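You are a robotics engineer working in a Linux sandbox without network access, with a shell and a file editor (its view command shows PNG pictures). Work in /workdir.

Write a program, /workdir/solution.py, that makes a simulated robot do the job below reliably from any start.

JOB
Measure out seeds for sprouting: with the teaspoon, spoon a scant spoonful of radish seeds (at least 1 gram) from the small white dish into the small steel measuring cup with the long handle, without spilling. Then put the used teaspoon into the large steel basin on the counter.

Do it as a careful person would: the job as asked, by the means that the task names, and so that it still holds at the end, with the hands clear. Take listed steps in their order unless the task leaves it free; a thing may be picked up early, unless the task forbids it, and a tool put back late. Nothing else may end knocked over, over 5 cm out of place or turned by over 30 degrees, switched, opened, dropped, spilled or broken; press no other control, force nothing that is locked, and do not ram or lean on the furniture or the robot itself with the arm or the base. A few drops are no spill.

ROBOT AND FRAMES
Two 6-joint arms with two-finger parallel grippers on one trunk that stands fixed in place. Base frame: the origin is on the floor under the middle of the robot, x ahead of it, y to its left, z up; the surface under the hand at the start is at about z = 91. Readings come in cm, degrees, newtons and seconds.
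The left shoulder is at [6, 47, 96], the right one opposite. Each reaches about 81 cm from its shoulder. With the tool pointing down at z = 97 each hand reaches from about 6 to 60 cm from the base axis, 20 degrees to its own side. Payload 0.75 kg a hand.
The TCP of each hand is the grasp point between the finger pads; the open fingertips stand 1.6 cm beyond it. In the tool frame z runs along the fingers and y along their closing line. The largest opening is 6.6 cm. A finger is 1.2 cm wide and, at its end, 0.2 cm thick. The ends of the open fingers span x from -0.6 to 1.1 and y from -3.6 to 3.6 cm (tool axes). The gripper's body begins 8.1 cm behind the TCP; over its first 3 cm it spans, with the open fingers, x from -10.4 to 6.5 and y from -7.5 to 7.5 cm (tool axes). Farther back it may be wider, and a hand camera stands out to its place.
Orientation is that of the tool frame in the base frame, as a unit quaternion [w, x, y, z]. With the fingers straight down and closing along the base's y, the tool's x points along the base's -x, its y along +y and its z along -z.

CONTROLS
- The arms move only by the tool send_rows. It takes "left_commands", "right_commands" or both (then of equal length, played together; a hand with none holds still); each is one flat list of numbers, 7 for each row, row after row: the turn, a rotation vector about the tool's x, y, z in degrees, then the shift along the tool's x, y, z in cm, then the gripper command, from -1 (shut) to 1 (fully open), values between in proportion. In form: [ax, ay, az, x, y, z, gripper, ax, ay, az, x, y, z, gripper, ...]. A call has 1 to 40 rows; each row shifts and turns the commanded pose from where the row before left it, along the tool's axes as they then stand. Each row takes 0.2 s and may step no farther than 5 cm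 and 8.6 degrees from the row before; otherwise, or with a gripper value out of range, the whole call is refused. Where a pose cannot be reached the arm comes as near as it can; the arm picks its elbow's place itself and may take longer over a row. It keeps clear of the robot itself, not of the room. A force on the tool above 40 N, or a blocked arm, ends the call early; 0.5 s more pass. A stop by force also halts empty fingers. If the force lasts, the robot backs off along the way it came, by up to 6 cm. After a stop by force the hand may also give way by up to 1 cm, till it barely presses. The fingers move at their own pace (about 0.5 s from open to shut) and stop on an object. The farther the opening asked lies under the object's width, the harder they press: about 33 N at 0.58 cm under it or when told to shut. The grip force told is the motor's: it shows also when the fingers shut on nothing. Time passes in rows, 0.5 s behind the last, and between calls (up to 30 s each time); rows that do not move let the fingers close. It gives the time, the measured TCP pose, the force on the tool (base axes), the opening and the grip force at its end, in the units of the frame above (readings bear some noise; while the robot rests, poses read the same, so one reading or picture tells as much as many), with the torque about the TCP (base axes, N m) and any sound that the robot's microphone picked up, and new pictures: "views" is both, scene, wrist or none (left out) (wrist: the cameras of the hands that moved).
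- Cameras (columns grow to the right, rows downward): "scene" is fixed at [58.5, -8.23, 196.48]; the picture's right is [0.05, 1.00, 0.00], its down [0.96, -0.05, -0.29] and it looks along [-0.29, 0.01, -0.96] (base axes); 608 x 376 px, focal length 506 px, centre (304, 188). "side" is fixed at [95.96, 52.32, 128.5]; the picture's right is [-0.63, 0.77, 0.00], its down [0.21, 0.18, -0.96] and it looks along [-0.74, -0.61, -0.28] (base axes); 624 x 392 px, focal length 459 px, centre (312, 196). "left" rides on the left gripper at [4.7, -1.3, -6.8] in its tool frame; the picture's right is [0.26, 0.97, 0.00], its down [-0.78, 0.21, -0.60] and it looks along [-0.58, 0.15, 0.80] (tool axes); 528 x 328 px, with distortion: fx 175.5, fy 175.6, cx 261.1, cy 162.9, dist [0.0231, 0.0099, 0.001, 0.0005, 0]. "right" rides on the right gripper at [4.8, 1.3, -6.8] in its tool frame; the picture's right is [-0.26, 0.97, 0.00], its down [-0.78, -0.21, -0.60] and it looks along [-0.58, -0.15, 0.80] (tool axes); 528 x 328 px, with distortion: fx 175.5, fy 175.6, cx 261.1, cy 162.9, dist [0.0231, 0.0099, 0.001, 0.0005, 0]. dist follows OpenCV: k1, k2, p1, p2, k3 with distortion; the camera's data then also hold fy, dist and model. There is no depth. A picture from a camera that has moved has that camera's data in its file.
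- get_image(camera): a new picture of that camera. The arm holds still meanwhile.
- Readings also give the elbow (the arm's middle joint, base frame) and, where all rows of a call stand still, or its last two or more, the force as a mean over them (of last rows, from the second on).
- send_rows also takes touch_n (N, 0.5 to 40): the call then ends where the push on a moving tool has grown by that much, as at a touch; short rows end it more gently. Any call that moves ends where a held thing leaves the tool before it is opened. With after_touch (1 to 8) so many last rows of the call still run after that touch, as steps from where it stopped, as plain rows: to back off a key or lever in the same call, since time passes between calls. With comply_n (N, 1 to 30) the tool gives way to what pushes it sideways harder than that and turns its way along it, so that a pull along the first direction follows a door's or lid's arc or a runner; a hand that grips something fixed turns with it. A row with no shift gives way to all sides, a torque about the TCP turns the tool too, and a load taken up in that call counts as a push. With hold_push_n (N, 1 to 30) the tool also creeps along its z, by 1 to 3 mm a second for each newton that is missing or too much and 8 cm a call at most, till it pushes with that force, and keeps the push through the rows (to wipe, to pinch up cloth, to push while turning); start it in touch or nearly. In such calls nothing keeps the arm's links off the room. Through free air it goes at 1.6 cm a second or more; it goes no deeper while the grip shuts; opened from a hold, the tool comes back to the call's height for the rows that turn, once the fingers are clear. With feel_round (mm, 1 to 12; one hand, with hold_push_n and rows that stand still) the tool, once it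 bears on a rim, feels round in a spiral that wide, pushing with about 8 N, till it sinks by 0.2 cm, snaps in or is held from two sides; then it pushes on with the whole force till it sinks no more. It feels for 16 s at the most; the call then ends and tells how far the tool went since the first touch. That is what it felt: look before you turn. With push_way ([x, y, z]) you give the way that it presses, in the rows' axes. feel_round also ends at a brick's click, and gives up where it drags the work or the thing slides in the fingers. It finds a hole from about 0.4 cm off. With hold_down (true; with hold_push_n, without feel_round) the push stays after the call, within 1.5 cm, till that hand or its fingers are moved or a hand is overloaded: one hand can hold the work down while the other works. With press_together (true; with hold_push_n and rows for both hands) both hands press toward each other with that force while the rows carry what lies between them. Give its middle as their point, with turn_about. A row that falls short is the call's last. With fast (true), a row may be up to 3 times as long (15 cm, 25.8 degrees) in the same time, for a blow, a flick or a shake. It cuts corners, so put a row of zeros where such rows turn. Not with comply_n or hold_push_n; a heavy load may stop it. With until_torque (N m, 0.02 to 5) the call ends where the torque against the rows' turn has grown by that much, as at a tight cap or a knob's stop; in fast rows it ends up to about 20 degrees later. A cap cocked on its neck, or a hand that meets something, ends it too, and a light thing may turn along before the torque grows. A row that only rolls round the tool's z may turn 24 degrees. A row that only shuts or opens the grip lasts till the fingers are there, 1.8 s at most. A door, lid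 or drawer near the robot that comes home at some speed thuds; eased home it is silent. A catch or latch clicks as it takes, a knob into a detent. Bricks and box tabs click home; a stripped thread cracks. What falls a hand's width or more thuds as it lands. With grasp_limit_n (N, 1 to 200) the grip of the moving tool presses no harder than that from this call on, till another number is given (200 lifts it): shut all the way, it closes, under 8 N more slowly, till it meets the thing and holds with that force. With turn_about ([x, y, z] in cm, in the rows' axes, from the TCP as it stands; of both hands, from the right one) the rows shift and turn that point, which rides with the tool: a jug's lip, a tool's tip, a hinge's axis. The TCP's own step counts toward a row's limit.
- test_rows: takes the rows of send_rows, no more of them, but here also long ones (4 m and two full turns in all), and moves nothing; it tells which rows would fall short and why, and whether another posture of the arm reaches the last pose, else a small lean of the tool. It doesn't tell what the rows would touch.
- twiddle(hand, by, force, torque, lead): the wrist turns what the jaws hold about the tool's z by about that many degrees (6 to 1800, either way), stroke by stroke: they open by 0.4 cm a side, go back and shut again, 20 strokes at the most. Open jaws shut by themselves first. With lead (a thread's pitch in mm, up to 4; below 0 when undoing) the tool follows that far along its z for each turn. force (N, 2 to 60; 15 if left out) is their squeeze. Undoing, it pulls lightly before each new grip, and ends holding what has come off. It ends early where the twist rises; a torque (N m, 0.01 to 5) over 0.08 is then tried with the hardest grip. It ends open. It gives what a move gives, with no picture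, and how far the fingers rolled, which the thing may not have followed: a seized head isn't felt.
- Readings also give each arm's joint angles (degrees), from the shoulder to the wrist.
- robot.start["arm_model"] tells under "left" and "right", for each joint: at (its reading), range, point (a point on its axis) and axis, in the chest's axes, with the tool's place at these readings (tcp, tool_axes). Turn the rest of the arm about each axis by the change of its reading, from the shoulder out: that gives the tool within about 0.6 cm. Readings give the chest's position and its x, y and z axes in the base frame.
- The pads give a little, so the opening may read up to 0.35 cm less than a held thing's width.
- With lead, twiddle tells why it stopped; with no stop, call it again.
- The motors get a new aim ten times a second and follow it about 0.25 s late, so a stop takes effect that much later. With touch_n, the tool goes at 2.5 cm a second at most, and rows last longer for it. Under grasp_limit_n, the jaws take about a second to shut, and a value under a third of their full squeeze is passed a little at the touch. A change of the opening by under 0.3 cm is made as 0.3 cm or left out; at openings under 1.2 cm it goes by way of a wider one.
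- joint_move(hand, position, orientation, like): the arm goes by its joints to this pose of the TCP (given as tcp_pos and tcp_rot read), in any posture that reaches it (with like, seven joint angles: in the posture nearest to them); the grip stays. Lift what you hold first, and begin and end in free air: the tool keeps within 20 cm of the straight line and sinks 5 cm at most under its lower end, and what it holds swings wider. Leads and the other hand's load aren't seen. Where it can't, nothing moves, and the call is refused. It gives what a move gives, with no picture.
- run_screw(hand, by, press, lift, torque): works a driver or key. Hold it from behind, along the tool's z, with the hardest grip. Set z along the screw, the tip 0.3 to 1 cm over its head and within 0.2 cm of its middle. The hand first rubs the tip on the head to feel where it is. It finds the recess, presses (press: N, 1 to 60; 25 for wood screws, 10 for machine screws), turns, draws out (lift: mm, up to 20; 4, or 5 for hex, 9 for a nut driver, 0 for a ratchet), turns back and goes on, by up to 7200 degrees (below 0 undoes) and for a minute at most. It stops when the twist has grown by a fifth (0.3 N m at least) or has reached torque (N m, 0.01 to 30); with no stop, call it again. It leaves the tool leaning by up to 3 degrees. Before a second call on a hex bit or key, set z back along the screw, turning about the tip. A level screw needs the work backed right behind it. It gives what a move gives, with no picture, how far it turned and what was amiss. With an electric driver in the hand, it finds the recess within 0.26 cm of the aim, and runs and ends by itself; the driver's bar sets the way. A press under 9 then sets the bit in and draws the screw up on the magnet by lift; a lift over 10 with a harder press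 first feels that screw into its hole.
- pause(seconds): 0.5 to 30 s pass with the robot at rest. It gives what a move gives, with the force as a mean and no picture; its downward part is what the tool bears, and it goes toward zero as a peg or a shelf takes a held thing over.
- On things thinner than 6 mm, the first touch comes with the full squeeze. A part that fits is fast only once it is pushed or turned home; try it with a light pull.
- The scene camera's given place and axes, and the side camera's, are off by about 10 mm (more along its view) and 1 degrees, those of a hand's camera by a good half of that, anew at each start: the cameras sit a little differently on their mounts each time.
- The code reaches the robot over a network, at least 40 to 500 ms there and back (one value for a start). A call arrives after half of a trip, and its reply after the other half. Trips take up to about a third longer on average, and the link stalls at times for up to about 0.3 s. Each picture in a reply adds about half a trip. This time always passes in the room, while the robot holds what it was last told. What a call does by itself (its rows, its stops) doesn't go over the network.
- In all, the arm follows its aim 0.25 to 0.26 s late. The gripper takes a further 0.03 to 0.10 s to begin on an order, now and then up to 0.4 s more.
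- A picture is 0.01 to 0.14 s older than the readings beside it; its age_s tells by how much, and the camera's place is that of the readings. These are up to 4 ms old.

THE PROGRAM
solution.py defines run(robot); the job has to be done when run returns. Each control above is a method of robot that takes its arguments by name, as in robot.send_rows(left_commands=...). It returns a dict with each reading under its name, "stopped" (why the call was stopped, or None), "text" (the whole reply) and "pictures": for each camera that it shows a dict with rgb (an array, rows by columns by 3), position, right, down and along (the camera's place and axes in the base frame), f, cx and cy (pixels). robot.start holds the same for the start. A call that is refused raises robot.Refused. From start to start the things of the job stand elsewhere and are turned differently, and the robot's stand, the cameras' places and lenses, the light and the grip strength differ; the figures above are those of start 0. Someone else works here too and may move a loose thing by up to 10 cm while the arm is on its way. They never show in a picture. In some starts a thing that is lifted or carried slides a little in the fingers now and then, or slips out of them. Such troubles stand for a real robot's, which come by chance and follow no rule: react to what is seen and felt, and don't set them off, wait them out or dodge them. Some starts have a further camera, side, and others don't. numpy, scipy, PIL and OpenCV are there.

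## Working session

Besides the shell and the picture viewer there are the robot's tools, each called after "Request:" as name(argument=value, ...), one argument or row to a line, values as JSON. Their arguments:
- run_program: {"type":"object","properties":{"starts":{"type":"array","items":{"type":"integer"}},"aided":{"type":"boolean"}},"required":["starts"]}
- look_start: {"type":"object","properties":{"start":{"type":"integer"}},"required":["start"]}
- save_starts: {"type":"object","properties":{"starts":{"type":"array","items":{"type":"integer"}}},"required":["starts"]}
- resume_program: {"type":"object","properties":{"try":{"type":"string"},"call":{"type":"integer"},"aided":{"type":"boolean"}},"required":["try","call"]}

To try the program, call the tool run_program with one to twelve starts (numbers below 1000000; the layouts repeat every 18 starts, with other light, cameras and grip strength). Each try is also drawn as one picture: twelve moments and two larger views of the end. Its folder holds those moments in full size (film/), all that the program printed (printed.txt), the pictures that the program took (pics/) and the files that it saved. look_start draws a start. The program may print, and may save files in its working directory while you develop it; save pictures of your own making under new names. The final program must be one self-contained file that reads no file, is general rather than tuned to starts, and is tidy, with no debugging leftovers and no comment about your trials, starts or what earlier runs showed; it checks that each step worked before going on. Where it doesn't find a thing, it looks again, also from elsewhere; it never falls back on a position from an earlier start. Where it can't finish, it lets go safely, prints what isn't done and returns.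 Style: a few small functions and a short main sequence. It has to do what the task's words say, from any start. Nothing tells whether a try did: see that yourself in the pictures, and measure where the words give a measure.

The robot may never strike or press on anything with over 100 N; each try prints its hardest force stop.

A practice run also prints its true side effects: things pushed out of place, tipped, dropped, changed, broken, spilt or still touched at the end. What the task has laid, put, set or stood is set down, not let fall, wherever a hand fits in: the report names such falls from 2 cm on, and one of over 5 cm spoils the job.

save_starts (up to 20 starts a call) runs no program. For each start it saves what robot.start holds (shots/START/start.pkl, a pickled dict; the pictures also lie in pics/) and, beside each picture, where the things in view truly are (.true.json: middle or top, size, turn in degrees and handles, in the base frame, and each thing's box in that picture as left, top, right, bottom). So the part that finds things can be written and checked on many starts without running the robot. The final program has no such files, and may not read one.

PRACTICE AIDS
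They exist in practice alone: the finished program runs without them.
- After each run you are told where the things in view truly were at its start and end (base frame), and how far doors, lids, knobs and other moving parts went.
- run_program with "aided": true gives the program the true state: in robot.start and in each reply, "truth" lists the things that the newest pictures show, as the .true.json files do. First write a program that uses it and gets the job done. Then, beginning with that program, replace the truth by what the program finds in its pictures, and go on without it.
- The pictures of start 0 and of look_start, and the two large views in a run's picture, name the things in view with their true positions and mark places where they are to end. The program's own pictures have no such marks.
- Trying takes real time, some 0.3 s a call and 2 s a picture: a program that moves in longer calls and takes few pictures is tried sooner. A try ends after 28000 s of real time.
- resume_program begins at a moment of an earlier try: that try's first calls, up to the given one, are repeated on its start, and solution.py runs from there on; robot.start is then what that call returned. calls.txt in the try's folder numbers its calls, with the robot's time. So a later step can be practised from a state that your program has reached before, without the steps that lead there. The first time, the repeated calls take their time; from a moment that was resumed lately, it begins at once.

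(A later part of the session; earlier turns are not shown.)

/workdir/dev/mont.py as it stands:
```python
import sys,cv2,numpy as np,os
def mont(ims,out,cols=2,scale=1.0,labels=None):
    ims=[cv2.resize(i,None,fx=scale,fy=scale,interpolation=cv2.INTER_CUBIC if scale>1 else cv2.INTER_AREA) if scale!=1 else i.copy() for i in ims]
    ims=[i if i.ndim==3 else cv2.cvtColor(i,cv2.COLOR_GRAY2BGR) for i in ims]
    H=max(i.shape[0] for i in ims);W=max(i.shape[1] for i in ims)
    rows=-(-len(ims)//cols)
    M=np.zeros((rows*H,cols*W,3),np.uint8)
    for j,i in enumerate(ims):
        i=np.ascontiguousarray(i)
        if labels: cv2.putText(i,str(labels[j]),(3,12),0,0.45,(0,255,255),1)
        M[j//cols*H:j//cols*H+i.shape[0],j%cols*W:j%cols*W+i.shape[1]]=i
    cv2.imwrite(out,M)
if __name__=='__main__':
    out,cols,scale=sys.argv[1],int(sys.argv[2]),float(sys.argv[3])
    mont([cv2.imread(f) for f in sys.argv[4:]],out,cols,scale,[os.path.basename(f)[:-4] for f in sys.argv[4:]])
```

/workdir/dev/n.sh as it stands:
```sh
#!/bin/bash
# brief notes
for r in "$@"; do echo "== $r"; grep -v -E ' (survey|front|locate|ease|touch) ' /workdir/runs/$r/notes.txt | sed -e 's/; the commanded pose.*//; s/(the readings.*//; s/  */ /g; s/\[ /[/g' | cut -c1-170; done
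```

Request:
run_program(
  starts=[1,2,3,5,6,7,8,10,12,14,15,17],
  aided=true,
)

```text
start 1: the program ran to its end; ended at 276 s after 139 calls; force stops 0; side effects: none; picture: runs/035_start1/film.png
truly, at the start (base frame, cm): teaspoon middle [26.5, 8.9, 91.7], turned -79.0 degrees; radish seed dish middle [45.4, 9.6, 93.3], turned 13.0 degrees; measuring cup middle [52.2, 33.0, 93.6], turned 0.0 degrees; basin top [44.0, -13.0, 91.4], turned -90.0 degrees; kitchen scale tare button middle [56.8, -42.1, 92.9], slid to -0.0 (shut 0.0, open 0.2); steel basin middle [44.0, -13.0, 95.4], turned -90.0 degrees; kitchen scale middle [65.0, -36.0, 91.9], turned -86.0 degrees
truly, at the end (base frame, cm): teaspoon middle [44.1, -13.6, 92.1], turned -48.0 degrees; radish seed dish middle [45.4, 9.6, 93.3], turned 13.0 degrees; measuring cup middle [52.2, 33.0, 93.6], turned 0.0 degrees; basin top [44.0, -13.0, 91.4], turned -90.0 degrees; steel basin middle [44.0, -13.0, 95.4], turned -90.0 degrees; kitchen scale middle [65.0, -36.0, 91.9], turned -86.0 degrees; rag middle [66.8, 38.2, 91.5], its own corners [[52.5, 45.9, 91.1], [62.4, 24.5, 91.1], [77.5, 28.9, 92.4], [58.6, 43.1, 91.4]], 61% lying open
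truly, parts that move: kitchen scale tare button slides from 0 (shut) to 2 (open) mm: -0 at the start, -0 to -0 on the way, -0 at the end; seed cupboard drawer slides from 0 (shut) to 475 (open) mm: 0 at the start, 0 to 0 on the way, 0 at the end; right crockery cupboard door turns from 0 (shut) to 108 (open) degrees: 0 at the start, 0 to 0 on the way, 0 at the end

start 2: the program ran to its end; ended at 277 s after 137 calls; force stops 0; side effects: none; picture: runs/035_start2/film.png
truly, at the start (base frame, cm): teaspoon middle [37.1, 17.4, 91.7], turned -42.0 degrees; radish seed dish middle [51.2, 21.7, 93.3], turned 166.0 degrees; measuring cup middle [57.2, 33.0, 93.6], turned 0.0 degrees; basin top [49.0, -13.0, 91.4], turned -90.0 degrees; kitchen scale tare button middle [61.8, -42.1, 92.9], slid to -0.0 (shut 0.0, open 0.2); steel basin middle [49.0, -13.0, 95.4], turned -90.0 degrees
truly, at the end (base frame, cm): teaspoon middle [48.7, -12.3, 92.1], turned -72.0 degrees; radish seed dish middle [51.3, 21.7, 93.3], turned 166.0 degrees; measuring cup middle [57.2, 33.0, 93.6], turned 0.0 degrees; basin top [49.0, -13.0, 91.4], turned -90.0 degrees; kitchen scale tare button middle [61.8, -42.1, 92.9], slid to -0.0 (shut 0.0, open 0.2); steel basin middle [49.0, -13.0, 95.4], turned -90.0 degrees
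truly, parts that move: kitchen scale tare button slides from 0 (shut) to 2 (open) mm: -0 at the start, -0 to -0 on the way, -0 at the end; seed cupboard drawer slides from 0 (shut) to 475 (open) mm: 0 at the start, 0 to 0 on the way, 0 at the end; right crockery cupboard door turns from 0 (shut) to 108 (open) degrees: 0 at the start, 0 to 0 on the way, 0 at the end

start 3: the program ran to its end; ended at 374 s after 153 calls; force stops 0; side effects: none; picture: runs/035_start3/film.png
truly, at the start (base frame, cm): teaspoon middle [42.4, 1.5, 91.7], turned -31.0 degrees; radish seed dish middle [52.3, 15.3, 93.3], turned -174.0 degrees; measuring cup middle [57.2, 28.0, 93.6], turned 0.0 degrees; basin top [49.0, -18.0, 91.4], turned -90.0 degrees; kitchen scale tare button middle [61.8, -47.1, 92.9], slid to -0.0 (shut 0.0, open 0.2); steel basin middle [49.0, -18.0, 95.4], turned -90.0 degrees
truly, at the end (base frame, cm): teaspoon middle [48.2, -16.2, 92.1], turned -66.0 degrees; radish seed dish middle [52.5, 15.2, 93.3], turned -175.0 degrees; measuring cup middle [57.2, 28.0, 93.6], turned 0.0 degrees; basin top [49.0, -18.0, 91.4], turned -90.0 degrees; kitchen scale tare button middle [61.8, -47.1, 92.9], slid to -0.0 (shut 0.0, open 0.2); steel basin middle [49.0, -18.0, 95.4], turned -90.0 degrees
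truly, parts that move: kitchen scale tare button slides from 0 (shut) to 2 (open) mm: -0 at the start, -0 to -0 on the way, -0 at the end
Setback: the teaspoon is not in the right hand.

start 5: the program ran to its end; ended at 319 s after 161 calls; force stops 0; side effects: none; picture: runs/035_start5/film.png
truly, at the start (base frame, cm): teaspoon middle [42.5, 6.6, 91.7], turned -178.0 degrees; radish seed dish middle [48.7, 16.6, 93.3], turned -176.0 degrees; measuring cup middle [52.2, 33.0, 93.6], turned 0.0 degrees; basin top [44.0, -13.0, 91.4], turned -90.0 degrees; kitchen scale tare button middle [56.8, -42.1, 92.9], slid to -0.0 (shut 0.0, open 0.2); steel basin middle [44.0, -13.0, 95.4], turned -90.0 degrees; kitchen scale middle [65.0, -36.0, 91.9], turned -86.0 degrees
truly, at the end (base frame, cm): teaspoon middle [44.1, -13.2, 92.1], turned -50.0 degrees; radish seed dish middle [48.9, 16.5, 93.3], turned -176.0 degrees; measuring cup middle [52.2, 33.0, 93.6], turned 0.0 degrees; basin top [44.0, -13.0, 91.4], turned -90.0 degrees; kitchen scale tare button middle [56.8, -42.1, 92.9], slid to -0.0 (shut 0.0, open 0.2); steel basin middle [44.0, -13.0, 95.4], turned -90.0 degrees; kitchen scale middle [65.0, -36.0, 91.9], turned -86.0 degrees
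truly, parts that move: kitchen scale tare button slides from 0 (shut) to 2 (open) mm: -0 at the start, -0 to -0 on the way, -0 at the end; seed cupboard drawer slides from 0 (shut) to 475 (open) mm: 0 at the start, 0 to 0 on the way, 0 at the end

start 6: the program ran to its end; ended at 683 s after 227 calls; force stops 0; side effects: teaspoon was dropped, not set down; teaspoon was let fall 5 cm into its place; picture: runs/035_start6/film.png
truly, at the start (base frame, cm): teaspoon middle [31.6, 5.5, 91.7], turned -96.0 degrees; radish seed dish middle [46.9, 7.0, 93.3], turned 105.0 degrees; measuring cup middle [52.2, 28.0, 93.6], turned 0.0 degrees; basin top [44.0, -18.0, 91.4], turned -90.0 degrees; kitchen scale tare button middle [56.8, -47.1, 92.9], slid to -0.0 (shut 0.0, open 0.2); steel basin middle [44.0, -18.0, 95.4], turned -90.0 degrees; kitchen scale middle [65.0, -41.0, 91.9], turned -86.0 degrees; seed cupboard drawer middle [47.8, -31.4, 78.0], slid to 0.0 (shut 0.0, open 47.5)
truly, at the end (base frame, cm): teaspoon middle [35.1, 12.7, 91.7], turned -74.0 degrees; radish seed dish middle [46.9, 7.0, 93.3], turned 105.0 degrees; measuring cup middle [52.2, 28.0, 93.6], turned 0.0 degrees; basin top [44.0, -18.0, 91.4], turned -90.0 degrees; kitchen scale tare button middle [56.8, -47.1, 92.9], slid to -0.0 (shut 0.0, open 0.2); steel basin middle [44.0, -18.0, 95.4], turned -90.0 degrees; kitchen scale middle [65.0, -41.0, 91.9], turned -86.0 degrees; rag middle [66.8, 33.2, 91.5], its own corners [[52.5, 40.9, 91.1], [62.4, 19.5, 91.1], [77.5, 23.9, 92.4], [58.6, 38.1, 91.4]], 61% lying open
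truly, parts that move: kitchen scale tare button slides from 0 (shut) to 2 (open) mm: -0 at the start, -0 to -0 on the way, -0 at the end; seed cupboard drawer slides from 0 (shut) to 475 (open) mm: 0 at the start, 0 to 0 on the way, 0 at the end; right crockery cupboard door turns from 0 (shut) to 108 (open) degrees: 0 at the start, 0 to 0 on the way, 0 at the end
Setback: the teaspoon is not in the left hand.
Setback: no way to grasp the teaspoon.
Setback: no way to grasp the teaspoon.
Setback: no way to grasp the teaspoon.
Setback: no way to grasp the teaspoon.
Setback: no way to grasp the teaspoon.
Setback: no way to grasp the teaspoon.
Setback: no way to grasp the teaspoon.
Setback: no way to grasp the teaspoon.
Setback: no way to grasp the teaspoon.
Setback: no way to grasp the teaspoon.
Setback: no way to grasp the teaspoon.
Setback: no way to grasp the teaspoon.
Setback: no way to grasp the teaspoon.
Not done: the seeds are not measured out, and the teaspoon is not in the basin.

start 7: the program ran to its end; ended at 572 s after 263 calls; force stops 0; side effects: none; picture: runs/035_start7/film.png
truly, at the start (base frame, cm): teaspoon middle [39.3, 16.2, 91.7], turned -36.0 degrees; radish seed dish middle [54.0, 23.7, 93.3], turned 5.0 degrees; measuring cup middle [57.2, 38.0, 93.6], turned 0.0 degrees; basin top [51.2, -5.5, 91.4], turned -174.0 degrees; kitchen scale tare button middle [61.8, -37.1, 92.9], slid to -0.0 (shut 0.0, open 0.2)
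truly, at the end (base frame, cm): teaspoon middle [51.2, -5.2, 92.1], turned -107.0 degrees; radish seed dish middle [54.1, 23.6, 93.3], turned 5.0 degrees; measuring cup middle [57.2, 38.0, 93.6], turned 0.0 degrees; basin top [51.2, -5.5, 91.4], turned -174.0 degrees
truly, parts that move: kitchen scale tare button slides from 0 (shut) to 2 (open) mm: -0 at the start, -0 to -0 on the way, -0 at the end; seed cupboard drawer slides from 0 (shut) to 475 (open) mm: 0 at the start, 0 to 0 on the way, 0 at the end
Setback: the teaspoon is not where it was.
Setback: the teaspoon is not in the right hand.
Setback: the teaspoon is not where it was.
Setback: the teaspoon is not in the left hand.

start 8: the program ran to its end; ended at 340 s after 139 calls; force stops 0; side effects: none; picture: runs/035_start8/film.png
truly, at the start (base frame, cm): teaspoon middle [29.1, 9.4, 91.7], turned -167.0 degrees; radish seed dish middle [44.8, 14.1, 93.3], turned 12.0 degrees; measuring cup middle [52.2, 28.0, 93.6], turned 0.0 degrees; basin top [35.6, -15.5, 91.4], turned -88.0 degrees; kitchen scale tare button middle [56.8, -47.1, 92.9], slid to -0.0 (shut 0.0, open 0.2); steel basin middle [35.6, -15.5, 95.4], turned -88.0 degrees; kitchen scale middle [65.0, -41.0, 91.9], turned -86.0 degrees; seed cupboard drawer middle [47.8, -31.4, 78.0], slid to 0.0 (shut 0.0, open 47.5)
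truly, at the end (base frame, cm): teaspoon middle [34.2, -15.4, 92.1], turned -13.0 degrees; radish seed dish middle [44.8, 14.1, 93.3], turned 12.0 degrees; measuring cup middle [52.2, 28.0, 93.6], turned 0.0 degrees; basin top [35.6, -15.5, 91.4], turned -88.0 degrees; kitchen scale tare button middle [56.8, -47.1, 92.9], slid to -0.0 (shut 0.0, open 0.2); steel basin middle [35.6, -15.5, 95.4], turned -88.0 degrees; kitchen scale middle [65.0, -41.0, 91.9], turned -86.0 degrees
truly, parts that move: kitchen scale tare button slides from 0 (shut) to 2 (open) mm: -0 at the start, -0 to -0 on the way, -0 at the end; seed cupboard drawer slides from 0 (shut) to 475 (open) mm: 0 at the start, 0 to 0 on the way, 0 at the end; right crockery cupboard door turns from 0 (shut) to 108 (open) degrees: 0 at the start, 0 to 0 on the way, 0 at the end

start 10: the program ran to its end; ended at 529 s after 211 calls; force stops 0; side effects: basin was pushed out of place; picture: runs/035_start10/film.png
truly, at the start (base frame, cm): teaspoon middle [44.8, 7.7, 91.7], turned 12.0 degrees; radish seed dish middle [49.7, 22.3, 93.3], turned 168.0 degrees; measuring cup middle [57.2, 38.0, 93.6], turned 0.0 degrees; basin top [43.4, -12.4, 91.4], turned 92.0 degrees; kitchen scale tare button middle [61.8, -37.1, 92.9], slid to -0.0 (shut 0.0, open 0.2); steel basin middle [43.4, -12.4, 95.4], turned 92.0 degrees
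truly, at the end (base frame, cm): teaspoon middle [47.3, -20.8, 92.1], turned -60.0 degrees; radish seed dish middle [49.8, 22.2, 93.3], turned 169.0 degrees; measuring cup middle [57.2, 38.0, 93.6], turned 0.0 degrees; basin top [45.3, -18.2, 91.4], turned 86.0 degrees; steel basin middle [45.3, -18.2, 95.4], turned 86.0 degrees
truly, parts that move: kitchen scale tare button slides from 0 (shut) to 2 (open) mm: -0 at the start, -0 to -0 on the way, -0 at the end; seed cupboard drawer slides from 0 (shut) to 475 (open) mm: 0 at the start, 0 to 0 on the way, 0 at the end
Setback: the teaspoon is not in the right hand.

start 12: the program ran to its end; ended at 484 s after 250 calls; force stops 0; side effects: none; picture: runs/035_start12/film.png
truly, at the start (base frame, cm): teaspoon middle [36.7, 13.0, 91.7], turned 66.0 degrees; radish seed dish middle [48.7, 19.0, 93.3], turned 170.0 degrees; measuring cup middle [52.2, 33.0, 93.6], turned 0.0 degrees; basin top [42.4, -11.8, 91.4], turned -89.0 degrees; kitchen scale tare button middle [56.8, -42.1, 92.9], slid to -0.0 (shut 0.0, open 0.2); steel basin middle [42.4, -11.8, 95.4], turned -89.0 degrees; kitchen scale middle [65.0, -36.0, 91.9], turned -86.0 degrees
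truly, at the end (base frame, cm): teaspoon middle [42.2, -11.4, 92.1], turned -48.0 degrees; radish seed dish middle [48.8, 18.9, 93.3], turned 171.0 degrees; measuring cup middle [52.2, 33.0, 93.6], turned 0.0 degrees; basin top [42.4, -11.8, 91.4], turned -89.0 degrees; kitchen scale tare button middle [56.8, -42.1, 92.9], slid to -0.0 (shut 0.0, open 0.2); steel basin middle [42.4, -11.8, 95.4], turned -89.0 degrees; kitchen scale middle [65.0, -36.0, 91.9], turned -86.0 degrees
truly, parts that move: kitchen scale tare button slides from 0 (shut) to 2 (open) mm: -0 at the start, -0 to -0 on the way, -0 at the end; seed cupboard drawer slides from 0 (shut) to 475 (open) mm: 0 at the start, 0 to 0 on the way, 0 at the end
Setback: the teaspoon is not in the right hand.
Setback: the teaspoon is not in the right hand.

start 14: the program ran to its end; ended at 620 s after 261 calls; force stops 0; side effects: none; picture: runs/035_start14/film.png
truly, at the start (base frame, cm): teaspoon middle [42.2, 13.1, 91.7], turned -88.0 degrees; radish seed dish middle [57.2, 13.9, 93.3], turned 171.0 degrees; measuring cup middle [62.2, 33.0, 93.6], turned 0.0 degrees; basin top [46.3, -13.8, 91.4], turned -1.0 degrees; steel basin middle [46.3, -13.8, 95.4], turned -1.0 degrees; kitchen scale tare button middle [66.8, -42.1, 92.9], slid to -0.0 (shut 0.0, open 0.2)
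truly, at the end (base frame, cm): teaspoon middle [46.5, -13.8, 92.1], turned -59.0 degrees; radish seed dish middle [57.6, 13.6, 93.3], turned 171.0 degrees; measuring cup middle [61.7, 33.2, 93.6], turned 9.0 degrees; basin top [46.3, -13.8, 91.4], turned -1.0 degrees; steel basin middle [46.3, -13.8, 95.4], turned -1.0 degrees
truly, parts that move: kitchen scale tare button slides from 0 (shut) to 2 (open) mm: -0 at the start, -0 to -0 on the way, -0 at the end; seed cupboard drawer slides from 0 (shut) to 475 (open) mm: 0 at the start, 0 to 0 on the way, 0 at the end
Setback: the teaspoon is not where it was.
Setback: no way to grasp the teaspoon.
Setback: the teaspoon is not in the left hand.

start 15: the program ran to its end; ended at 349 s after 144 calls; force stops 0; side effects: none; picture: runs/035_start15/film.png
truly, at the start (base frame, cm): teaspoon middle [36.0, 3.0, 91.7], turned -90.0 degrees; radish seed dish middle [46.0, 3.9, 93.3], turned -55.0 degrees; measuring cup middle [52.2, 28.0, 93.6], turned 0.0 degrees; basin top [36.4, -20.2, 91.4], turned -96.0 degrees; steel basin middle [36.4, -20.2, 95.4], turned -96.0 degrees; kitchen scale tare button middle [56.8, -47.1, 92.9], slid to -0.0 (shut 0.0, open 0.2); kitchen scale middle [65.0, -41.0, 91.9], turned -86.0 degrees; seed cupboard drawer middle [47.8, -31.4, 78.0], slid to 0.0 (shut 0.0, open 47.5)
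truly, at the end (base frame, cm): teaspoon middle [36.9, -25.2, 94.8], turned 100.0 degrees; radish seed dish middle [46.0, 3.9, 93.3], turned -55.0 degrees; measuring cup middle [52.2, 28.0, 93.6], turned 0.0 degrees; basin top [36.4, -20.2, 91.4], turned -96.0 degrees; kitchen scale tare button middle [56.8, -47.1, 92.9], slid to -0.0 (shut 0.0, open 0.2); steel basin middle [36.4, -20.2, 95.4], turned -96.0 degrees; kitchen scale middle [65.0, -41.0, 91.9], turned -86.0 degrees; seed cupboard drawer middle [47.8, -31.4, 78.0], slid to 0.0 (shut 0.0, open 47.5)
truly, parts that move: kitchen scale tare button slides from 0 (shut) to 2 (open) mm: -0 at the start, -0 to -0 on the way, -0 at the end; seed cupboard drawer slides from 0 (shut) to 475 (open) mm: 0 at the start, 0 to 0 on the way, 0 at the end

start 17: the program ran to its end; ended at 369 s after 180 calls; force stops 0; side effects: none; picture: runs/035_start17/film.png
truly, at the start (base frame, cm): teaspoon middle [49.5, 12.0, 91.7], turned -7.0 degrees; radish seed dish middle [53.3, 20.7, 93.3], turned -91.0 degrees; measuring cup middle [57.2, 38.0, 93.6], turned 0.0 degrees; basin top [40.7, -6.2, 91.4], turned 84.0 degrees; kitchen scale tare button middle [61.8, -37.1, 92.9], slid to -0.0 (shut 0.0, open 0.2); steel basin middle [40.7, -6.2, 95.4], turned 84.0 degrees
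truly, at the end (base frame, cm): teaspoon middle [41.1, -6.9, 92.1], turned 124.0 degrees; radish seed dish middle [53.3, 20.7, 93.3], turned -91.0 degrees; measuring cup middle [57.2, 38.0, 93.6], turned 0.0 degrees; basin top [40.7, -6.2, 91.4], turned 84.0 degrees; kitchen scale tare button middle [61.8, -37.1, 92.9], slid to -0.0 (shut 0.0, open 0.2)
truly, parts that move: kitchen scale tare button slides from 0 (shut) to 2 (open) mm: -0 at the start, -0 to -0 on the way, -0 at the end; seed cupboard drawer slides from 0 (shut) to 475 (open) mm: 0 at the start, 0 to 0 on the way, 0 at the end; right crockery cupboard door turns from 0 (shut) to 108 (open) degrees: 0 at the start, 0 to 0 on the way, 0 at the end
Setback: the teaspoon is not in the left hand.
Setback: the teaspoon is not in the left hand.
```

```bash
cd /workdir && dev/n.sh 035_start6 | head -32; dev/n.sh 035_start10 | tail -32; dev/n.sh 035_start15 | tail -12
```

```text
== 035_start6
5 60.9 moved? basin 0.64 [0. 0. 0.] F24
6 60.9 calibrate right 10 25.54 [-0.87 0.34 -0.07 3.33 1.68 1.98 -0.02 0.13 0.17 0.32 0.45 0.11 0.06 0.05 0.19 2.24 0.13 0.71] F0
7 112.5 moved? seed dish 0.7 [0. 0. 0.] F25
8 112.5 calibrate left 9 19.74 [0.73 -0.18 -0.19 0.19 -2.37 -3.93 -0.68 0.05 -0.14 -0.25 0.27 0.43 -0.02 -0.16 0.27 -0.04 1.26 -0.43] F0
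10 121.3 seeds 0.0 0 F0
13 135.7 spoon 0.82 [33.16 7.22] -96.02 F19
14 142.2 hover 0.6 [0.01 -0.02] 1.38 F16
17 149.6 hover 0.47 [-0. -0.07] 3.71 F0
18 151.7 grasped left 0.73 [-0.04 -0.07 0.13] [-2.03 0.9 -0.12] TRUE [31.6, 5.5, 91.8] -97.0 0 EST [33.05 7.23 91.7 ] -96 2 F12
19 153.9 lifted 0.73 TRUE [32.3, 4.9, 95.1] -97.0 4 EST [33.73 6.71 94.91] -96 3 F9
TEXT 157.9 ['stopped in row 11 (left hand): the held thing left the tool
20 157.9 TROUBLE the teaspoon is not in the left hand 0.0 6.6 F2
26 176.7 seeds 0.0 0 F0
30 201.5 TROUBLE no way to grasp the teaspoon 6.6 6.6 F0
36 216.8 seeds 0.0 0 F0
40 241.2 TROUBLE no way to grasp the teaspoon 6.6 6.6 F0
46 256.5 seeds 0.0 0 F0
50 281.1 TROUBLE no way to grasp the teaspoon 6.6 6.6 F0
56 296.5 seeds 0.0 0 F0
60 321.2 TROUBLE no way to grasp the teaspoon 6.6 6.6 F0
66 336.4 seeds 0.0 0 F0
70 361.1 TROUBLE no way to grasp the teaspoon 6.6 6.6 F0
76 376.4 seeds 0.0 0 F0
80 400.7 TROUBLE no way to grasp the teaspoon 6.6 6.6 F0
86 415.8 seeds 0.0 0 F0
90 439.9 TROUBLE no way to grasp the teaspoon 6.6 6.6 F0
96 454.8 seeds 0.0 0 F0
100 478.9 TROUBLE no way to grasp the teaspoon 6.6 6.6 F0
106 493.9 seeds 0.0 0 F0
110 518.5 TROUBLE no way to grasp the teaspoon 6.6 6.6 F0
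116 533.7 seeds 0.0 0 F0
38 266.6 poured 0.7 TRUE [47.9, 39.8, 99.3] -19.0 4 EST [46.01 42.23 99.42] -18 4 F14
40 275.8 over 0.65 TRUE [34.2, 8.0, 95.5] -90.0 4 EST [32.63 9.7 95.82] -89 5 F14
43 284.7 down 0.65 [-0.28 0.01 -0. ] TRUE [33.0, 8.4, 91.7] -90.0 0 EST [31.29 10.03 91.64] -90 2 F0
49 309.0 seeds 5.96 0 F0
54 320.6 laid? 0.15 F0
57 337.4 spoon 0.65 [30.78 10.03] -88.69 F9
58 346.4 hover 0.42 [0. -0.3] 0.06 F21
61 354.1 hover 0.5 [0.22 -0.3 ] 0.26 F0
62 356.7 grasped right 0.7 [0.36 0.18 0.64] [-0.56 -1.4 0.03] TRUE [33.2, 8.3, 92.0] -92.0 1 EST [30.95 10.04 91.7 ] -89 1 F23
63 359.5 lifted 0.7 TRUE [33.4, 8.8, 94.0] -92.0 2 EST [31.19 10.55 93.7 ] -89 2 F9
TEXT 364.7 ['stopped in row 13 (right hand): the held thing left the tool
64 364.7 TROUBLE the teaspoon is not in the right hand 6.6 0.0 F2
69 375.2 laid? 0.15 F0
71 395.5 spoon 0.74 [34.93 8.18] -142.07 F19
72 402.5 hover 0.48 [-0.31 -0.07] 0.76 F29
75 411.9 hover 0.26 [-0.08 0.05] 2.08 F0
76 414.6 grasped left 0.7 [-0.1 -0.02 0.38] [-1.32 -0.38 0.04] TRUE [36.2, 5.5, 92.1] -143.0 176 EST [34.9 8.22 91.7 ] -142 1 F25
77 417.4 lifted 0.7 TRUE [36.6, 5.2, 94.7] -143.0 175 EST [35.39 7.91 94.26] -142 2 F9
79 424.1 over 0.7 TRUE [35.2, 10.1, 96.4] -106.0 173 EST [33.62 12.82 95.98] -106 6 F19
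82 433.3 down 0.7 [-0.03 0.07 -0.41] TRUE [34.6, 10.3, 91.7] -106.0 177 EST [33.02 13.1 91.25] -105 2 F0
84 450.8 spoon 0.72 [32.55 12.48] -105.67 F5
85 463.1 hover 0.52 [0.03 -0.33] -0.42 F25
89 472.2 hover 0.54 [0.06 -0.38] -1.49 F0
90 475.0 grasped right 0.6 [0.16 -0.01 0.41] [-0.28 -1.19 -0.15] TRUE [34.7, 10.2, 91.9] -108.0 176 EST [32.54 12.49 91.7 ] -106 0 F17
91 477.6 lifted 0.6 TRUE [35.0, 10.7, 94.0] -108.0 174 EST [32.8 12.96 93.79] -106 2 F9
92 487.7 above basin 0.8 2 TRUE [49.2, -17.4, 101.2] -43.0 41 EST [42.74 -11.01 103.11] 136 0 F29
93 487.7 moved? basin 0.64 [0.2 -3.2 0. ] F0
94 493.4 above basin 0.8 2 TRUE [47.2, -21.4, 100.1] -58.0 54 EST [42.58 -14.64 102.97] 123 0 F29
95 493.4 moved? basin 0.65 [0. 0. 0.] F0
96 497.2 over 0.78 TRUE [47.5, -21.5, 94.9] -55.0 23 EST [41.93 -13.63 95.49] 124 5 F9
101 507.6 down 0.75 [0.07 0.5 2.33] TRUE [47.8, -21.5, 94.5] -58.0 18 EST [42.29 -13.43 94.45] 123 3 F0
106 522.4 laid? 0.48 F0
36 255.1 seeds 4.72 0 F0
41 268.8 laid? 0.16 F0
44 284.5 spoon 0.81 [32.03 13.09] -122.06 F24
45 294.3 hover 0.32 [-0.07 -0.02] -1.51 F30
48 301.6 hover 0.27 [-0.16 0.11] 0.76 F0
49 303.7 grasped right 0.24 [-0.07 0.3 1.14] [0.8 -0.6 -0.03] TRUE [37.0, 17.6, 92.7] -123.0 66 EST [32.31 12.91 91.7 ] -122 1 F14
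50 305.7 lifted 0.24 TRUE [37.0, 17.8, 94.8] -123.0 67 EST [32.34 13.15 93.6 ] -122 1 F21
51 316.9 above basin 0.24 2 TRUE [35.9, -26.1, 103.6] 91.0 68 EST [35.7 -19.63 102.87] 93 0 F22
52 316.9 moved? basin 0.53 [0. 0. 0.] F0
53 319.6 over 0.24 TRUE [36.3, -25.6, 97.6] 92.0 72 EST [36.12 -19.26 96.09] 92 6 F13
58 330.7 down 0.21 [0.07 0.02 0.53] TRUE [36.4, -25.7, 95.4] 95.0 70 EST [35.89 -19.78 92.63] 93 1 F0
63 344.1 laid? 0.34 F0
```

```bash
cd /workdir && dev/n.sh 035_start15 | sed -n '8,24p'; grep -E 'survey|front' runs/035_start6/notes.txt | sed -n '1,14p'; ls runs/035_start15/*.jpg | tail -22; python3 dev/mont.py pics/m.png 3 0.5 runs/035_start15/v04[4589]*.jpg runs/035_start10/v07[15]*.jpg runs/035_start10/v08[49]*.jpg runs/035_start10/v092*.jpg
```

```text
15 169.5 hover 0.7 [0.01 0.01] 0.9 F17
18 177.2 hover 0.55 [-0.05 0.07] 0.72 F0
19 179.3 grasped left 0.73 [-0.05 -0.07 -0.02] [-1.04 0.84 0.27] TRUE [36.0, 3.0, 91.7] -90.0 0 EST [35.55 3.43 91.7 ] -90 1 F2
20 181.4 lifted 0.73 TRUE [36.5, 2.6, 95.2] -90.0 4 EST [36.01 3.01 95.21] -91 3 F9
21 186.1 above seed dish 0.73 11 TRUE [44.4, 8.5, 99.4] -66.0 4 EST [43.88 8.92 99.45] -67 4 F15
22 186.1 moved? seed dish 0.71 [-0.2 0.4 0. ] F0
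23 201.9 risen 0.73 TRUE [44.0, 8.3, 100.0] -67.0 9 EST [43.57 8.65 99.66] -68 4 F26
24 208.2 above measuring cup 0.73 6 TRUE [43.9, 30.8, 100.3] -34.0 9 EST [43.56 31.14 100.01] -34 4 F13
25 208.2 moved? measuring cup 0.69 [-0.2 0.2 0. ] F0
26 217.7 poured 0.73 TRUE [43.9, 30.7, 99.6] -34.0 8 EST [43.49 30.98 99.36] -35 4 F13
27 223.9 over 0.73 TRUE [33.7, 12.7, 94.1] -119.0 4 EST [33.31 13.18 93.8 ] -119 4 F16
30 230.3 down 0.73 [-0.24 0.06 0.17] TRUE [32.7, 12.6, 92.0] -120.0 2 EST [32.3 13.06 91.88] -120 1 F0
36 255.1 seeds 4.72 0 F0
41 268.8 laid? 0.16 F0
44 284.5 spoon 0.81 [32.03 13.09] -122.06 F24
45 294.3 hover 0.32 [-0.07 -0.02] -1.51 F30
48 301.6 hover 0.27 [-0.16 0.11] 0.76 F0
1 7.6 survey basin 0.62 [ 45.8 -17. ] 0.0 F13
2 7.6 front 24.8 F0
3 7.6 survey seed dish 0.7 [48.4  9. ] 0.0 F0
4 7.6 survey measuring cup 0.75 [48.8 31. ] 0.0 F0
12 129.1 survey teaspoon 0.66 [32.8  7.2] -95.0 F0
21 166.5 survey basin 0.63 [ 45.8 -17. ] 0.0 F13
22 166.5 front 24.8 F0
23 166.5 survey seed dish 0.7 [48.4  9. ] 0.0 F0
24 166.5 survey measuring cup 0.77 [49.  30.8] 0.0 F0
28 184.5 survey teaspoon 0.48 [36.2 14.8] -75.0 F0
29 201.5 survey teaspoon 0.58 [ 63. -21.] -75.0 F16
31 206.9 survey basin 0.63 [ 45.8 -17. ] 0.0 F10
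32 206.9 front 24.8 F0
33 206.9 survey seed dish 0.7 [48.4  9. ] 0.0 F0
runs/035_start15/v022_moved?.jpg
runs/035_start15/v023_risen.jpg
runs/035_start15/v024_above.jpg
runs/035_start15/v025_moved?.jpg
runs/035_start15/v026_poured.jpg
runs/035_start15/v027_over.jpg
runs/035_start15/v030_down.jpg
runs/035_start15/v032_front.jpg
runs/035_start15/v035_locate0.jpg
runs/035_start15/v038_front.jpg
runs/035_start15/v041_laid?.jpg
runs/035_start15/v044_spoon.jpg
runs/035_start15/v045_hover.jpg
runs/035_start15/v048_hover.jpg
runs/035_start15/v049_grasped.jpg
runs/035_start15/v050_lifted.jpg
runs/035_start15/v051_above.jpg
runs/035_start15/v052_moved?.jpg
runs/035_start15/v053_over.jpg
runs/035_start15/v058_down.jpg
runs/035_start15/v060_front.jpg
runs/035_start15/v063_laid?.jpg
```

View /workdir/pics/m.png

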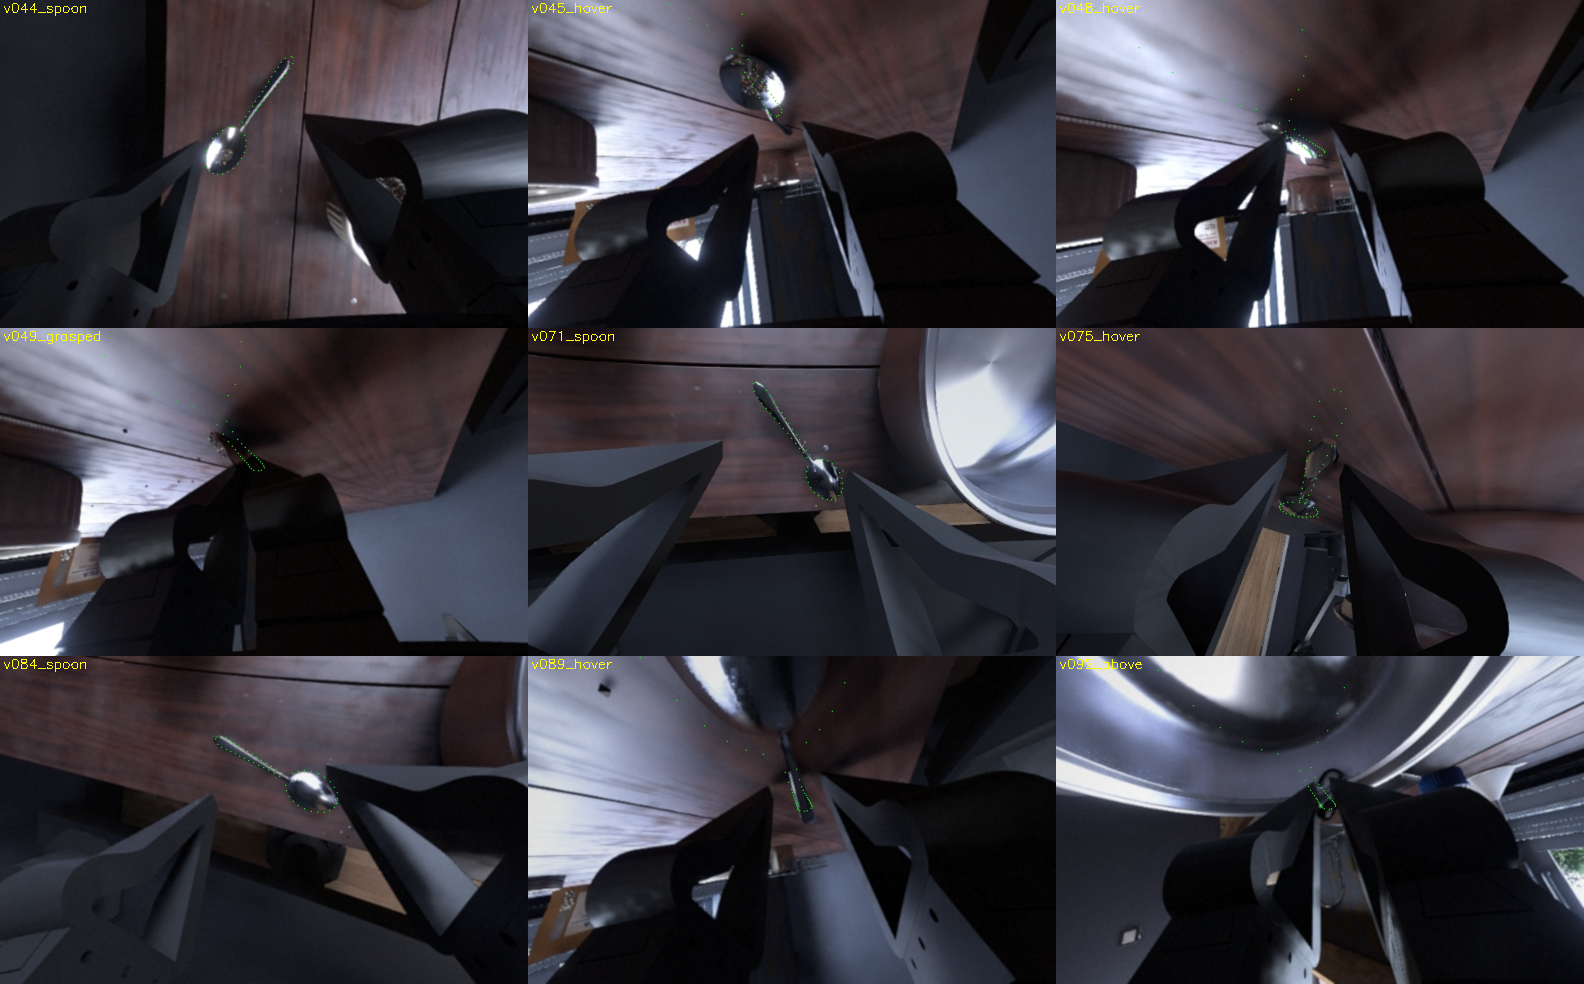

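```bash
cd /workdir && for s in 3 7 12 14 17; do echo "== $s"; grep -E 'grasped|lifted|TEXT|TROUBLE| above | seeds [1-9]|survey (basin|teasp)|poured|risen' runs/035_start$s/notes.txt | sed -e 's/; the commanded pose.*//; s/(the readings.*//; s/  */ /g; s/\[ /[/g; s/EST.*\] /EST /' | awk '!($3=="survey" && $4=="basin" && $6$7==p){print} $4=="basin"&&$3=="survey"{p=$6$7}' | cut -d' ' -f2- | cut -c1-125; done
```

```text
== 3
7.5 survey basin 0.75 [49. -18.8] 0.0 F15
127.3 survey teaspoon 0.72 [41.8 0.4] -30.0 F0
160.3 grasped left 0.74 [0.02 -0.02 0.1 ] [0.11 -0.43 -0.07] TRUE [42.5, 1.5, 91.7] -32.0 0 EST -32 0 F6
162.5 lifted 0.74 TRUE [42.7, 1.1, 95.1] -32.0 4 EST -32 3 F9
167.6 above seed dish 0.74 11 TRUE [48.4, 18.2, 99.7] -36.0 4 EST -36 4 F16
183.8 risen 0.74 TRUE [48.5, 18.1, 100.1] -36.0 8 EST -36 4 F24
186.8 above measuring cup 0.7 6 TRUE [48.0, 30.1, 99.6] -24.0 5 EST -24 4 F15
197.6 poured 0.68 TRUE [47.7, 30.4, 99.3] -24.0 2 EST -24 4 F20
236.3 seeds 3.74 0 F0
249.8 survey teaspoon 0.76 [36.6 10.8] -105.0 F0
289.2 grasped right 0.52 [0.07 0.35 0.95] [-0.56 -2.47 -0.31] TRUE [37.3, 12.2, 92.2] -107.0 8 EST -107 1 F33
292.2 ['stopped in row 4 (right hand): the held thing left the tool
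292.2 TROUBLE the teaspoon is not in the right hand 6.6 0.0 F2
302.8 survey teaspoon 0.75 [37. 11.6] -105.0 F0
336.5 grasped right 0.56 [0.1 -0.08 0.2 ] [-0.1 -1.05 -0. ] TRUE [37.5, 13.0, 91.7] -105.0 1 EST -106 0 F21
338.6 lifted 0.56 TRUE [37.7, 13.3, 94.2] -105.0 3 EST -106 3 F9
346.1 above basin 0.42 2 TRUE [47.8, -15.5, 102.7] -65.0 5 EST -66 0 F27
== 7
6.1 survey basin 0.75 [50. -7.2] 0.0 F15
114.4 survey teaspoon 0.69 [38. 14.4] -40.0 F0
136.9 TROUBLE the teaspoon is not where it was 3.0 6.6 F0
146.1 survey basin 0.75 [50. -7.4] 0.0 F14
160.7 survey teaspoon 0.52 [66. 38.] -160.0 F0
176.4 survey teaspoon 0.56 [65.8 -7.2] -60.0 F19
194.1 survey teaspoon 0.62 [39.4 22.6] -55.0 F22
222.8 grasped left 0.81 [-0.13 0.02 0.02] [-0.64 1.83 0.28] TRUE [40.6, 24.5, 91.7] -53.0 0 EST -54 1 F12
224.6 lifted 0.81 TRUE [41.6, 23.9, 95.4] -53.0 5 EST -55 5 F9
228.6 above seed dish 0.81 12 TRUE [50.2, 26.8, 99.8] -37.0 4 EST -38 4 F15
245.6 risen 0.81 TRUE [49.9, 26.5, 100.0] -38.0 10 EST -39 3 F26
250.0 above measuring cup 0.81 6 TRUE [48.1, 39.2, 100.0] -12.0 11 EST -13 4 F14
259.2 poured 0.81 TRUE [47.9, 38.9, 100.5] -12.0 11 EST -14 4 F15
297.1 seeds 2.5 0 F0
306.7 survey teaspoon 0.76 [34.6 9.8] -120.0 F0
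337.8 grasped right 0.62 [0.36 -0.17 0.05] [-0.07 -2.26 -0.21] TRUE [35.5, 11.6, 91.7] -119.0 1 EST -121 0 F10
339.6 lifted 0.62 TRUE [35.7, 12.1, 94.6] -119.0 3 EST -121 3 F7
342.0 ['stopped in row 4 (right hand): the held thing left the tool
342.0 TROUBLE the teaspoon is not in the right hand 6.6 0.0 F23
348.9 survey teaspoon 0.79 [36.8 13.6] -125.0 F0
380.6 grasped left 0.72 [-0.36 -0.62 0.11] [-2.1 0.52 0.1 ] TRUE [37.2, 15.7, 91.7] -122.0 2 EST -125 2 F11
382.4 lifted 0.72 TRUE [37.8, 15.2, 94.8] -122.0 6 EST -125 2 F10
406.8 TROUBLE the teaspoon is not where it was 3.02 6.57 F0
416.3 survey teaspoon 0.78 [35.6 9.4] -115.0 F0
448.6 grasped left 0.7 [-0.28 -0.1 0.04] [-1.37 0.83 0.03] TRUE [36.5, 11.2, 91.7] -115.0 6 EST -116 1 F8
450.4 lifted 0.81 TRUE [37.4, 11.3, 91.7] -116.0 0 EST -116 3 F9
451.7 ['stopped in row 1 (left hand): the held thing left the tool
451.7 TROUBLE the teaspoon is not in the left hand 0.0 6.57 F5
460.7 survey teaspoon 0.77 [36.4 9.4] -120.0 F0
495.1 grasped left 0.7 [-0.33 -0.39 0.18] [-2.21 0.77 -0.03] TRUE [37.1, 11.5, 91.7] -115.0 1 EST -118 2 F12
496.9 lifted 0.7 TRUE [37.7, 10.9, 94.6] -115.0 5 EST -118 2 F9
536.0 grasped right 0.55 [0.31 0.22 0.57] [0.04 -1.51 -0.25] TRUE [35.9, 12.0, 92.0] -121.0 1 EST -122 0 F25
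537.7 lifted 0.55 TRUE [36.2, 12.6, 94.3] -121.0 2 EST -122 2 F9
543.4 above basin 0.55 2 TRUE [51.4, -4.5, 102.6] -107.0 2 EST -108 1 F29
== 12
5.5 survey basin 0.74 [43.8 -14.8] 0.0 F16
109.1 survey teaspoon 0.76 [37.8 10. ] 70.0 F0
132.2 grasped left 0.62 [0.47 0.15 0.25] [1.73 -0.88 0.1 ] TRUE [36.6, 13.1, 91.8] 66.0 0 EST 66 2 F21
133.6 lifted 0.62 TRUE [37.1, 12.5, 94.3] 66.0 4 EST 66 2 F7
170.5 grasped left 0.78 [-0.21 0.24 -0.05] [1.13 0.33 0.1 ] TRUE [38.0, 11.6, 91.7] -1.0 0 EST -1 1 F1
171.9 lifted 0.78 TRUE [38.2, 11.2, 93.7] 1.0 13 EST -1 3 F9
179.5 above seed dish 0.78 12 TRUE [45.3, 22.3, 98.8] -43.0 10 EST -45 5 F9
196.1 risen 0.73 TRUE [45.0, 22.6, 99.6] -44.0 7 EST -45 4 F24
199.9 above measuring cup 0.68 6 TRUE [42.6, 35.0, 99.7] -20.0 2 EST -21 5 F14
208.5 poured 0.62 TRUE [41.9, 35.1, 99.1] -20.0 2 EST -21 4 F14
242.5 seeds 3.0 0 F0
254.5 survey teaspoon 0.75 [33.4 11.4] -105.0 F0
294.8 grasped right 0.51 [0.05 0.18 0.76] [-0.44 -2.2 0.15] TRUE [32.3, 14.2, 91.8] -104.0 3 EST -104 0 F32
296.3 lifted 0.51 TRUE [32.6, 14.7, 94.0] -104.0 3 EST -105 2 F8
298.0 ['stopped in row 4 (right hand): the held thing left the tool
298.0 TROUBLE the teaspoon is not in the right hand 6.59 0.0 F28
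304.9 survey basin 0.73 [44. -14.8] 0.0 F15
304.9 survey teaspoon 0.73 [34.6 15.8] -105.0 F0
336.2 grasped left 0.7 [-0.16 -0.38 -0.04] [-1.02 0.77 -0.14] TRUE [33.4, 18.7, 91.7] -101.0 1 EST -104 1 F1
337.6 lifted 0.7 TRUE [34.0, 18.1, 95.0] -101.0 6 EST -105 4 F9
374.6 grasped right 0.59 [0.5 0.09 0.12] [0.12 -2.49 0.25] TRUE [33.1, 12.3, 91.7] -118.0 2 EST -120 0 F19
376.1 lifted 0.59 TRUE [33.4, 12.8, 94.6] -118.0 3 EST -120 3 F9
378.0 ['stopped in row 4 (right hand): the held thing left the tool
378.0 TROUBLE the teaspoon is not in the right hand 3.0 0.0 F17
384.5 survey teaspoon 0.76 [36.2 12.8] -120.0 F0
415.3 grasped left 0.68 [-0.07 -0.28 -0.01] [-1.42 0.44 -0.15] TRUE [34.8, 15.7, 91.7] -117.0 1 EST -120 1 F1
416.7 lifted 0.68 TRUE [35.2, 15.3, 94.8] -117.0 5 EST -120 3 F10
452.5 grasped right 0.59 [0.01 -0.08 0.22] [0.3 -1.61 0.33] TRUE [33.0, 13.0, 91.7] -118.0 1 EST -120 0 F16
453.9 lifted 0.59 TRUE [33.3, 13.3, 94.3] -118.0 2 EST -121 2 F7
460.5 above basin 0.51 2 TRUE [42.2, -11.3, 102.9] -49.0 3 EST -50 0 F20
479.8 survey basin 0.74 [43.8 -14.8] 0.0 F14
== 14
8.1 survey basin 0.73 [45.2 -14.4] 0.0 F15
126.4 survey teaspoon 0.66 [41. 12.8] -90.0 F0
140.7 TROUBLE the teaspoon is not where it was 2.99 6.59 F0
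150.6 survey basin 0.73 [45.4 -14.2] 0.0 F15
165.9 survey teaspoon 0.52 [47.2 10.2] -105.0 F0
182.9 survey teaspoon 0.67 [47.4 9.8] -105.0 F23
182.9 TROUBLE no way to grasp the teaspoon 6.59 6.59 F0
203.0 survey teaspoon 0.55 [47.2 10.2] -105.0 F0
220.1 survey teaspoon 0.67 [47.4 9.6] -100.0 F22
242.9 grasped left 0.83 [0.06 -0.26 0.18] [-2.24 0.59 -0.11] TRUE [48.2, 10.6, 91.8] -104.0 2 EST -104 2 F20
245.1 lifted 0.83 TRUE [48.7, 10.4, 94.4] -104.0 2 EST -104 1 F7
288.2 grasped left 0.79 [-0.14 -0.23 -0.04] [-2.77 1.12 0.6 ] TRUE [47.1, 12.4, 91.7] -89.0 0 EST -90 3 F10
290.4 lifted 0.79 TRUE [47.8, 12.0, 94.8] -89.0 4 EST -90 1 F9
294.5 above seed dish 0.79 10 TRUE [54.3, 18.0, 99.7] -53.0 5 EST -54 4 F17
309.2 risen 0.72 TRUE [54.1, 18.1, 99.7] -54.0 7 EST -54 4 F25
314.9 above measuring cup 0.72 6 TRUE [53.2, 35.4, 99.9] -26.0 7 EST -26 4 F14
325.7 poured 0.72 TRUE [52.9, 35.3, 100.1] -26.0 10 EST -26 4 F23
363.9 seeds 1.37 0 F0
370.1 survey teaspoon 0.73 [37.6 10.8] -110.0 F0
393.0 grasped left 0.79 [-0.26 -0.4 -0.07] [-2.4 0.43 0.09] TRUE [38.5, 11.2, 91.7] -103.0 0 EST -106 2 F4
395.2 lifted 0.79 TRUE [39.1, 11.0, 94.8] -104.0 4 EST -106 2 F9
407.7 above seed dish 0.76 10 TRUE [52.7, 13.8, 99.5] -4.0 0 EST -4 4 F13
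422.8 risen 0.72 TRUE [52.0, 13.9, 99.7] -4.0 10 EST -4 4 F29
431.4 above measuring cup 0.72 6 TRUE [52.8, 36.0, 99.4] -37.0 5 EST -37 4 F13
441.1 poured 0.68 TRUE [52.5, 36.2, 99.4] -37.0 1 EST -37 4 F14
478.2 seeds 4.09 0 F0
488.4 survey teaspoon 0.81 [37.4 11.6] -105.0 F0
522.1 grasped left 0.68 [-0.27 -0.1 0.18] [-1.62 0.86 -0.03] TRUE [38.6, 11.7, 91.8] -105.0 1 EST -105 2 F17
524.2 lifted 0.68 TRUE [39.1, 11.2, 94.8] -105.0 4 EST -106 3 F7
531.7 ['stopped in row 1 (left hand): the held thing left the tool
531.7 TROUBLE the teaspoon is not in the left hand 0.0 6.59 F3
540.7 survey teaspoon 0.78 [38.4 10.8] -110.0 F0
581.5 grasped right 0.54 [-0. 0.09 0.6 ] [-0.12 -0.77 -0.06] TRUE [39.8, 11.1, 91.8] -107.0 1 EST -107 0 F1
583.7 lifted 0.54 TRUE [40.0, 11.4, 94.5] -107.0 2 EST -107 3 F10
590.7 above basin 0.54 2 TRUE [46.4, -13.7, 102.7] -60.0 1 EST -60 1 F30
== 17
6.0 survey basin 0.75 [41.2 -5.2] 0.0 F14
110.7 survey teaspoon 0.75 [49.8 13.2] -5.0 F0
141.3 grasped left 0.61 [-0.2 -0.01 0.67] [1.26 2.07 -0. ] TRUE [49.5, 11.9, 91.7] -7.0 2 EST -7 1 F21
143.1 lifted 0.61 TRUE [49.9, 11.5, 94.3] -7.0 2 EST -7 3 F10
146.8 ['stopped in row 8 (left hand): the held thing left the tool
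146.8 TROUBLE the teaspoon is not in the left hand 0.0 6.61 F12
166.2 survey teaspoon 0.76 [47.8 14.4] -30.0 F0
197.4 grasped left 0.74 [-0.07 0.23 -0.1 ] [0.25 0.71 0.09] TRUE [47.6, 13.3, 91.7] -31.0 0 EST -30 0 F3
199.2 lifted 0.74 TRUE [48.0, 12.9, 95.4] -31.0 4 EST -30 4 F8
203.7 above seed dish 0.74 11 TRUE [49.2, 23.0, 99.6] -28.0 4 EST -28 4 F15
219.1 risen 0.65 TRUE [48.1, 23.4, 99.8] -28.0 2 EST -28 4 F24
222.0 above measuring cup 0.65 6 TRUE [47.1, 39.0, 99.4] -10.0 2 EST -10 4 F14
231.1 poured 0.65 TRUE [47.1, 39.1, 99.4] -9.0 2 EST -9 4 F14
261.1 seeds 2.3 0 F0
270.6 survey teaspoon 0.74 [43.2 24.8] -105.0 F0
295.3 grasped left 0.58 [-0.13 -0.53 0.14] [-2.57 1.53 0.08] TRUE [42.4, 23.4, 91.9] -104.0 3 EST -106 3 F18
297.6 ['stopped in row 4 (left hand): the held thing left the tool
297.6 TROUBLE the teaspoon is not in the left hand 0.0 6.61 F10
306.3 survey teaspoon 0.77 [43.4 24.4] -110.0 F0
330.6 grasped left 0.59 [-0.24 -0.07 0.16] [-1.68 0.96 -0.48] TRUE [43.1, 23.2, 91.8] -108.0 0 EST -109 2 F17
332.4 lifted 0.59 TRUE [43.7, 22.7, 94.6] -108.0 4 EST -109 3 F9
340.2 above basin 0.49 2 TRUE [41.1, -7.2, 102.3] 124.0 1 EST 124 0 F35
```

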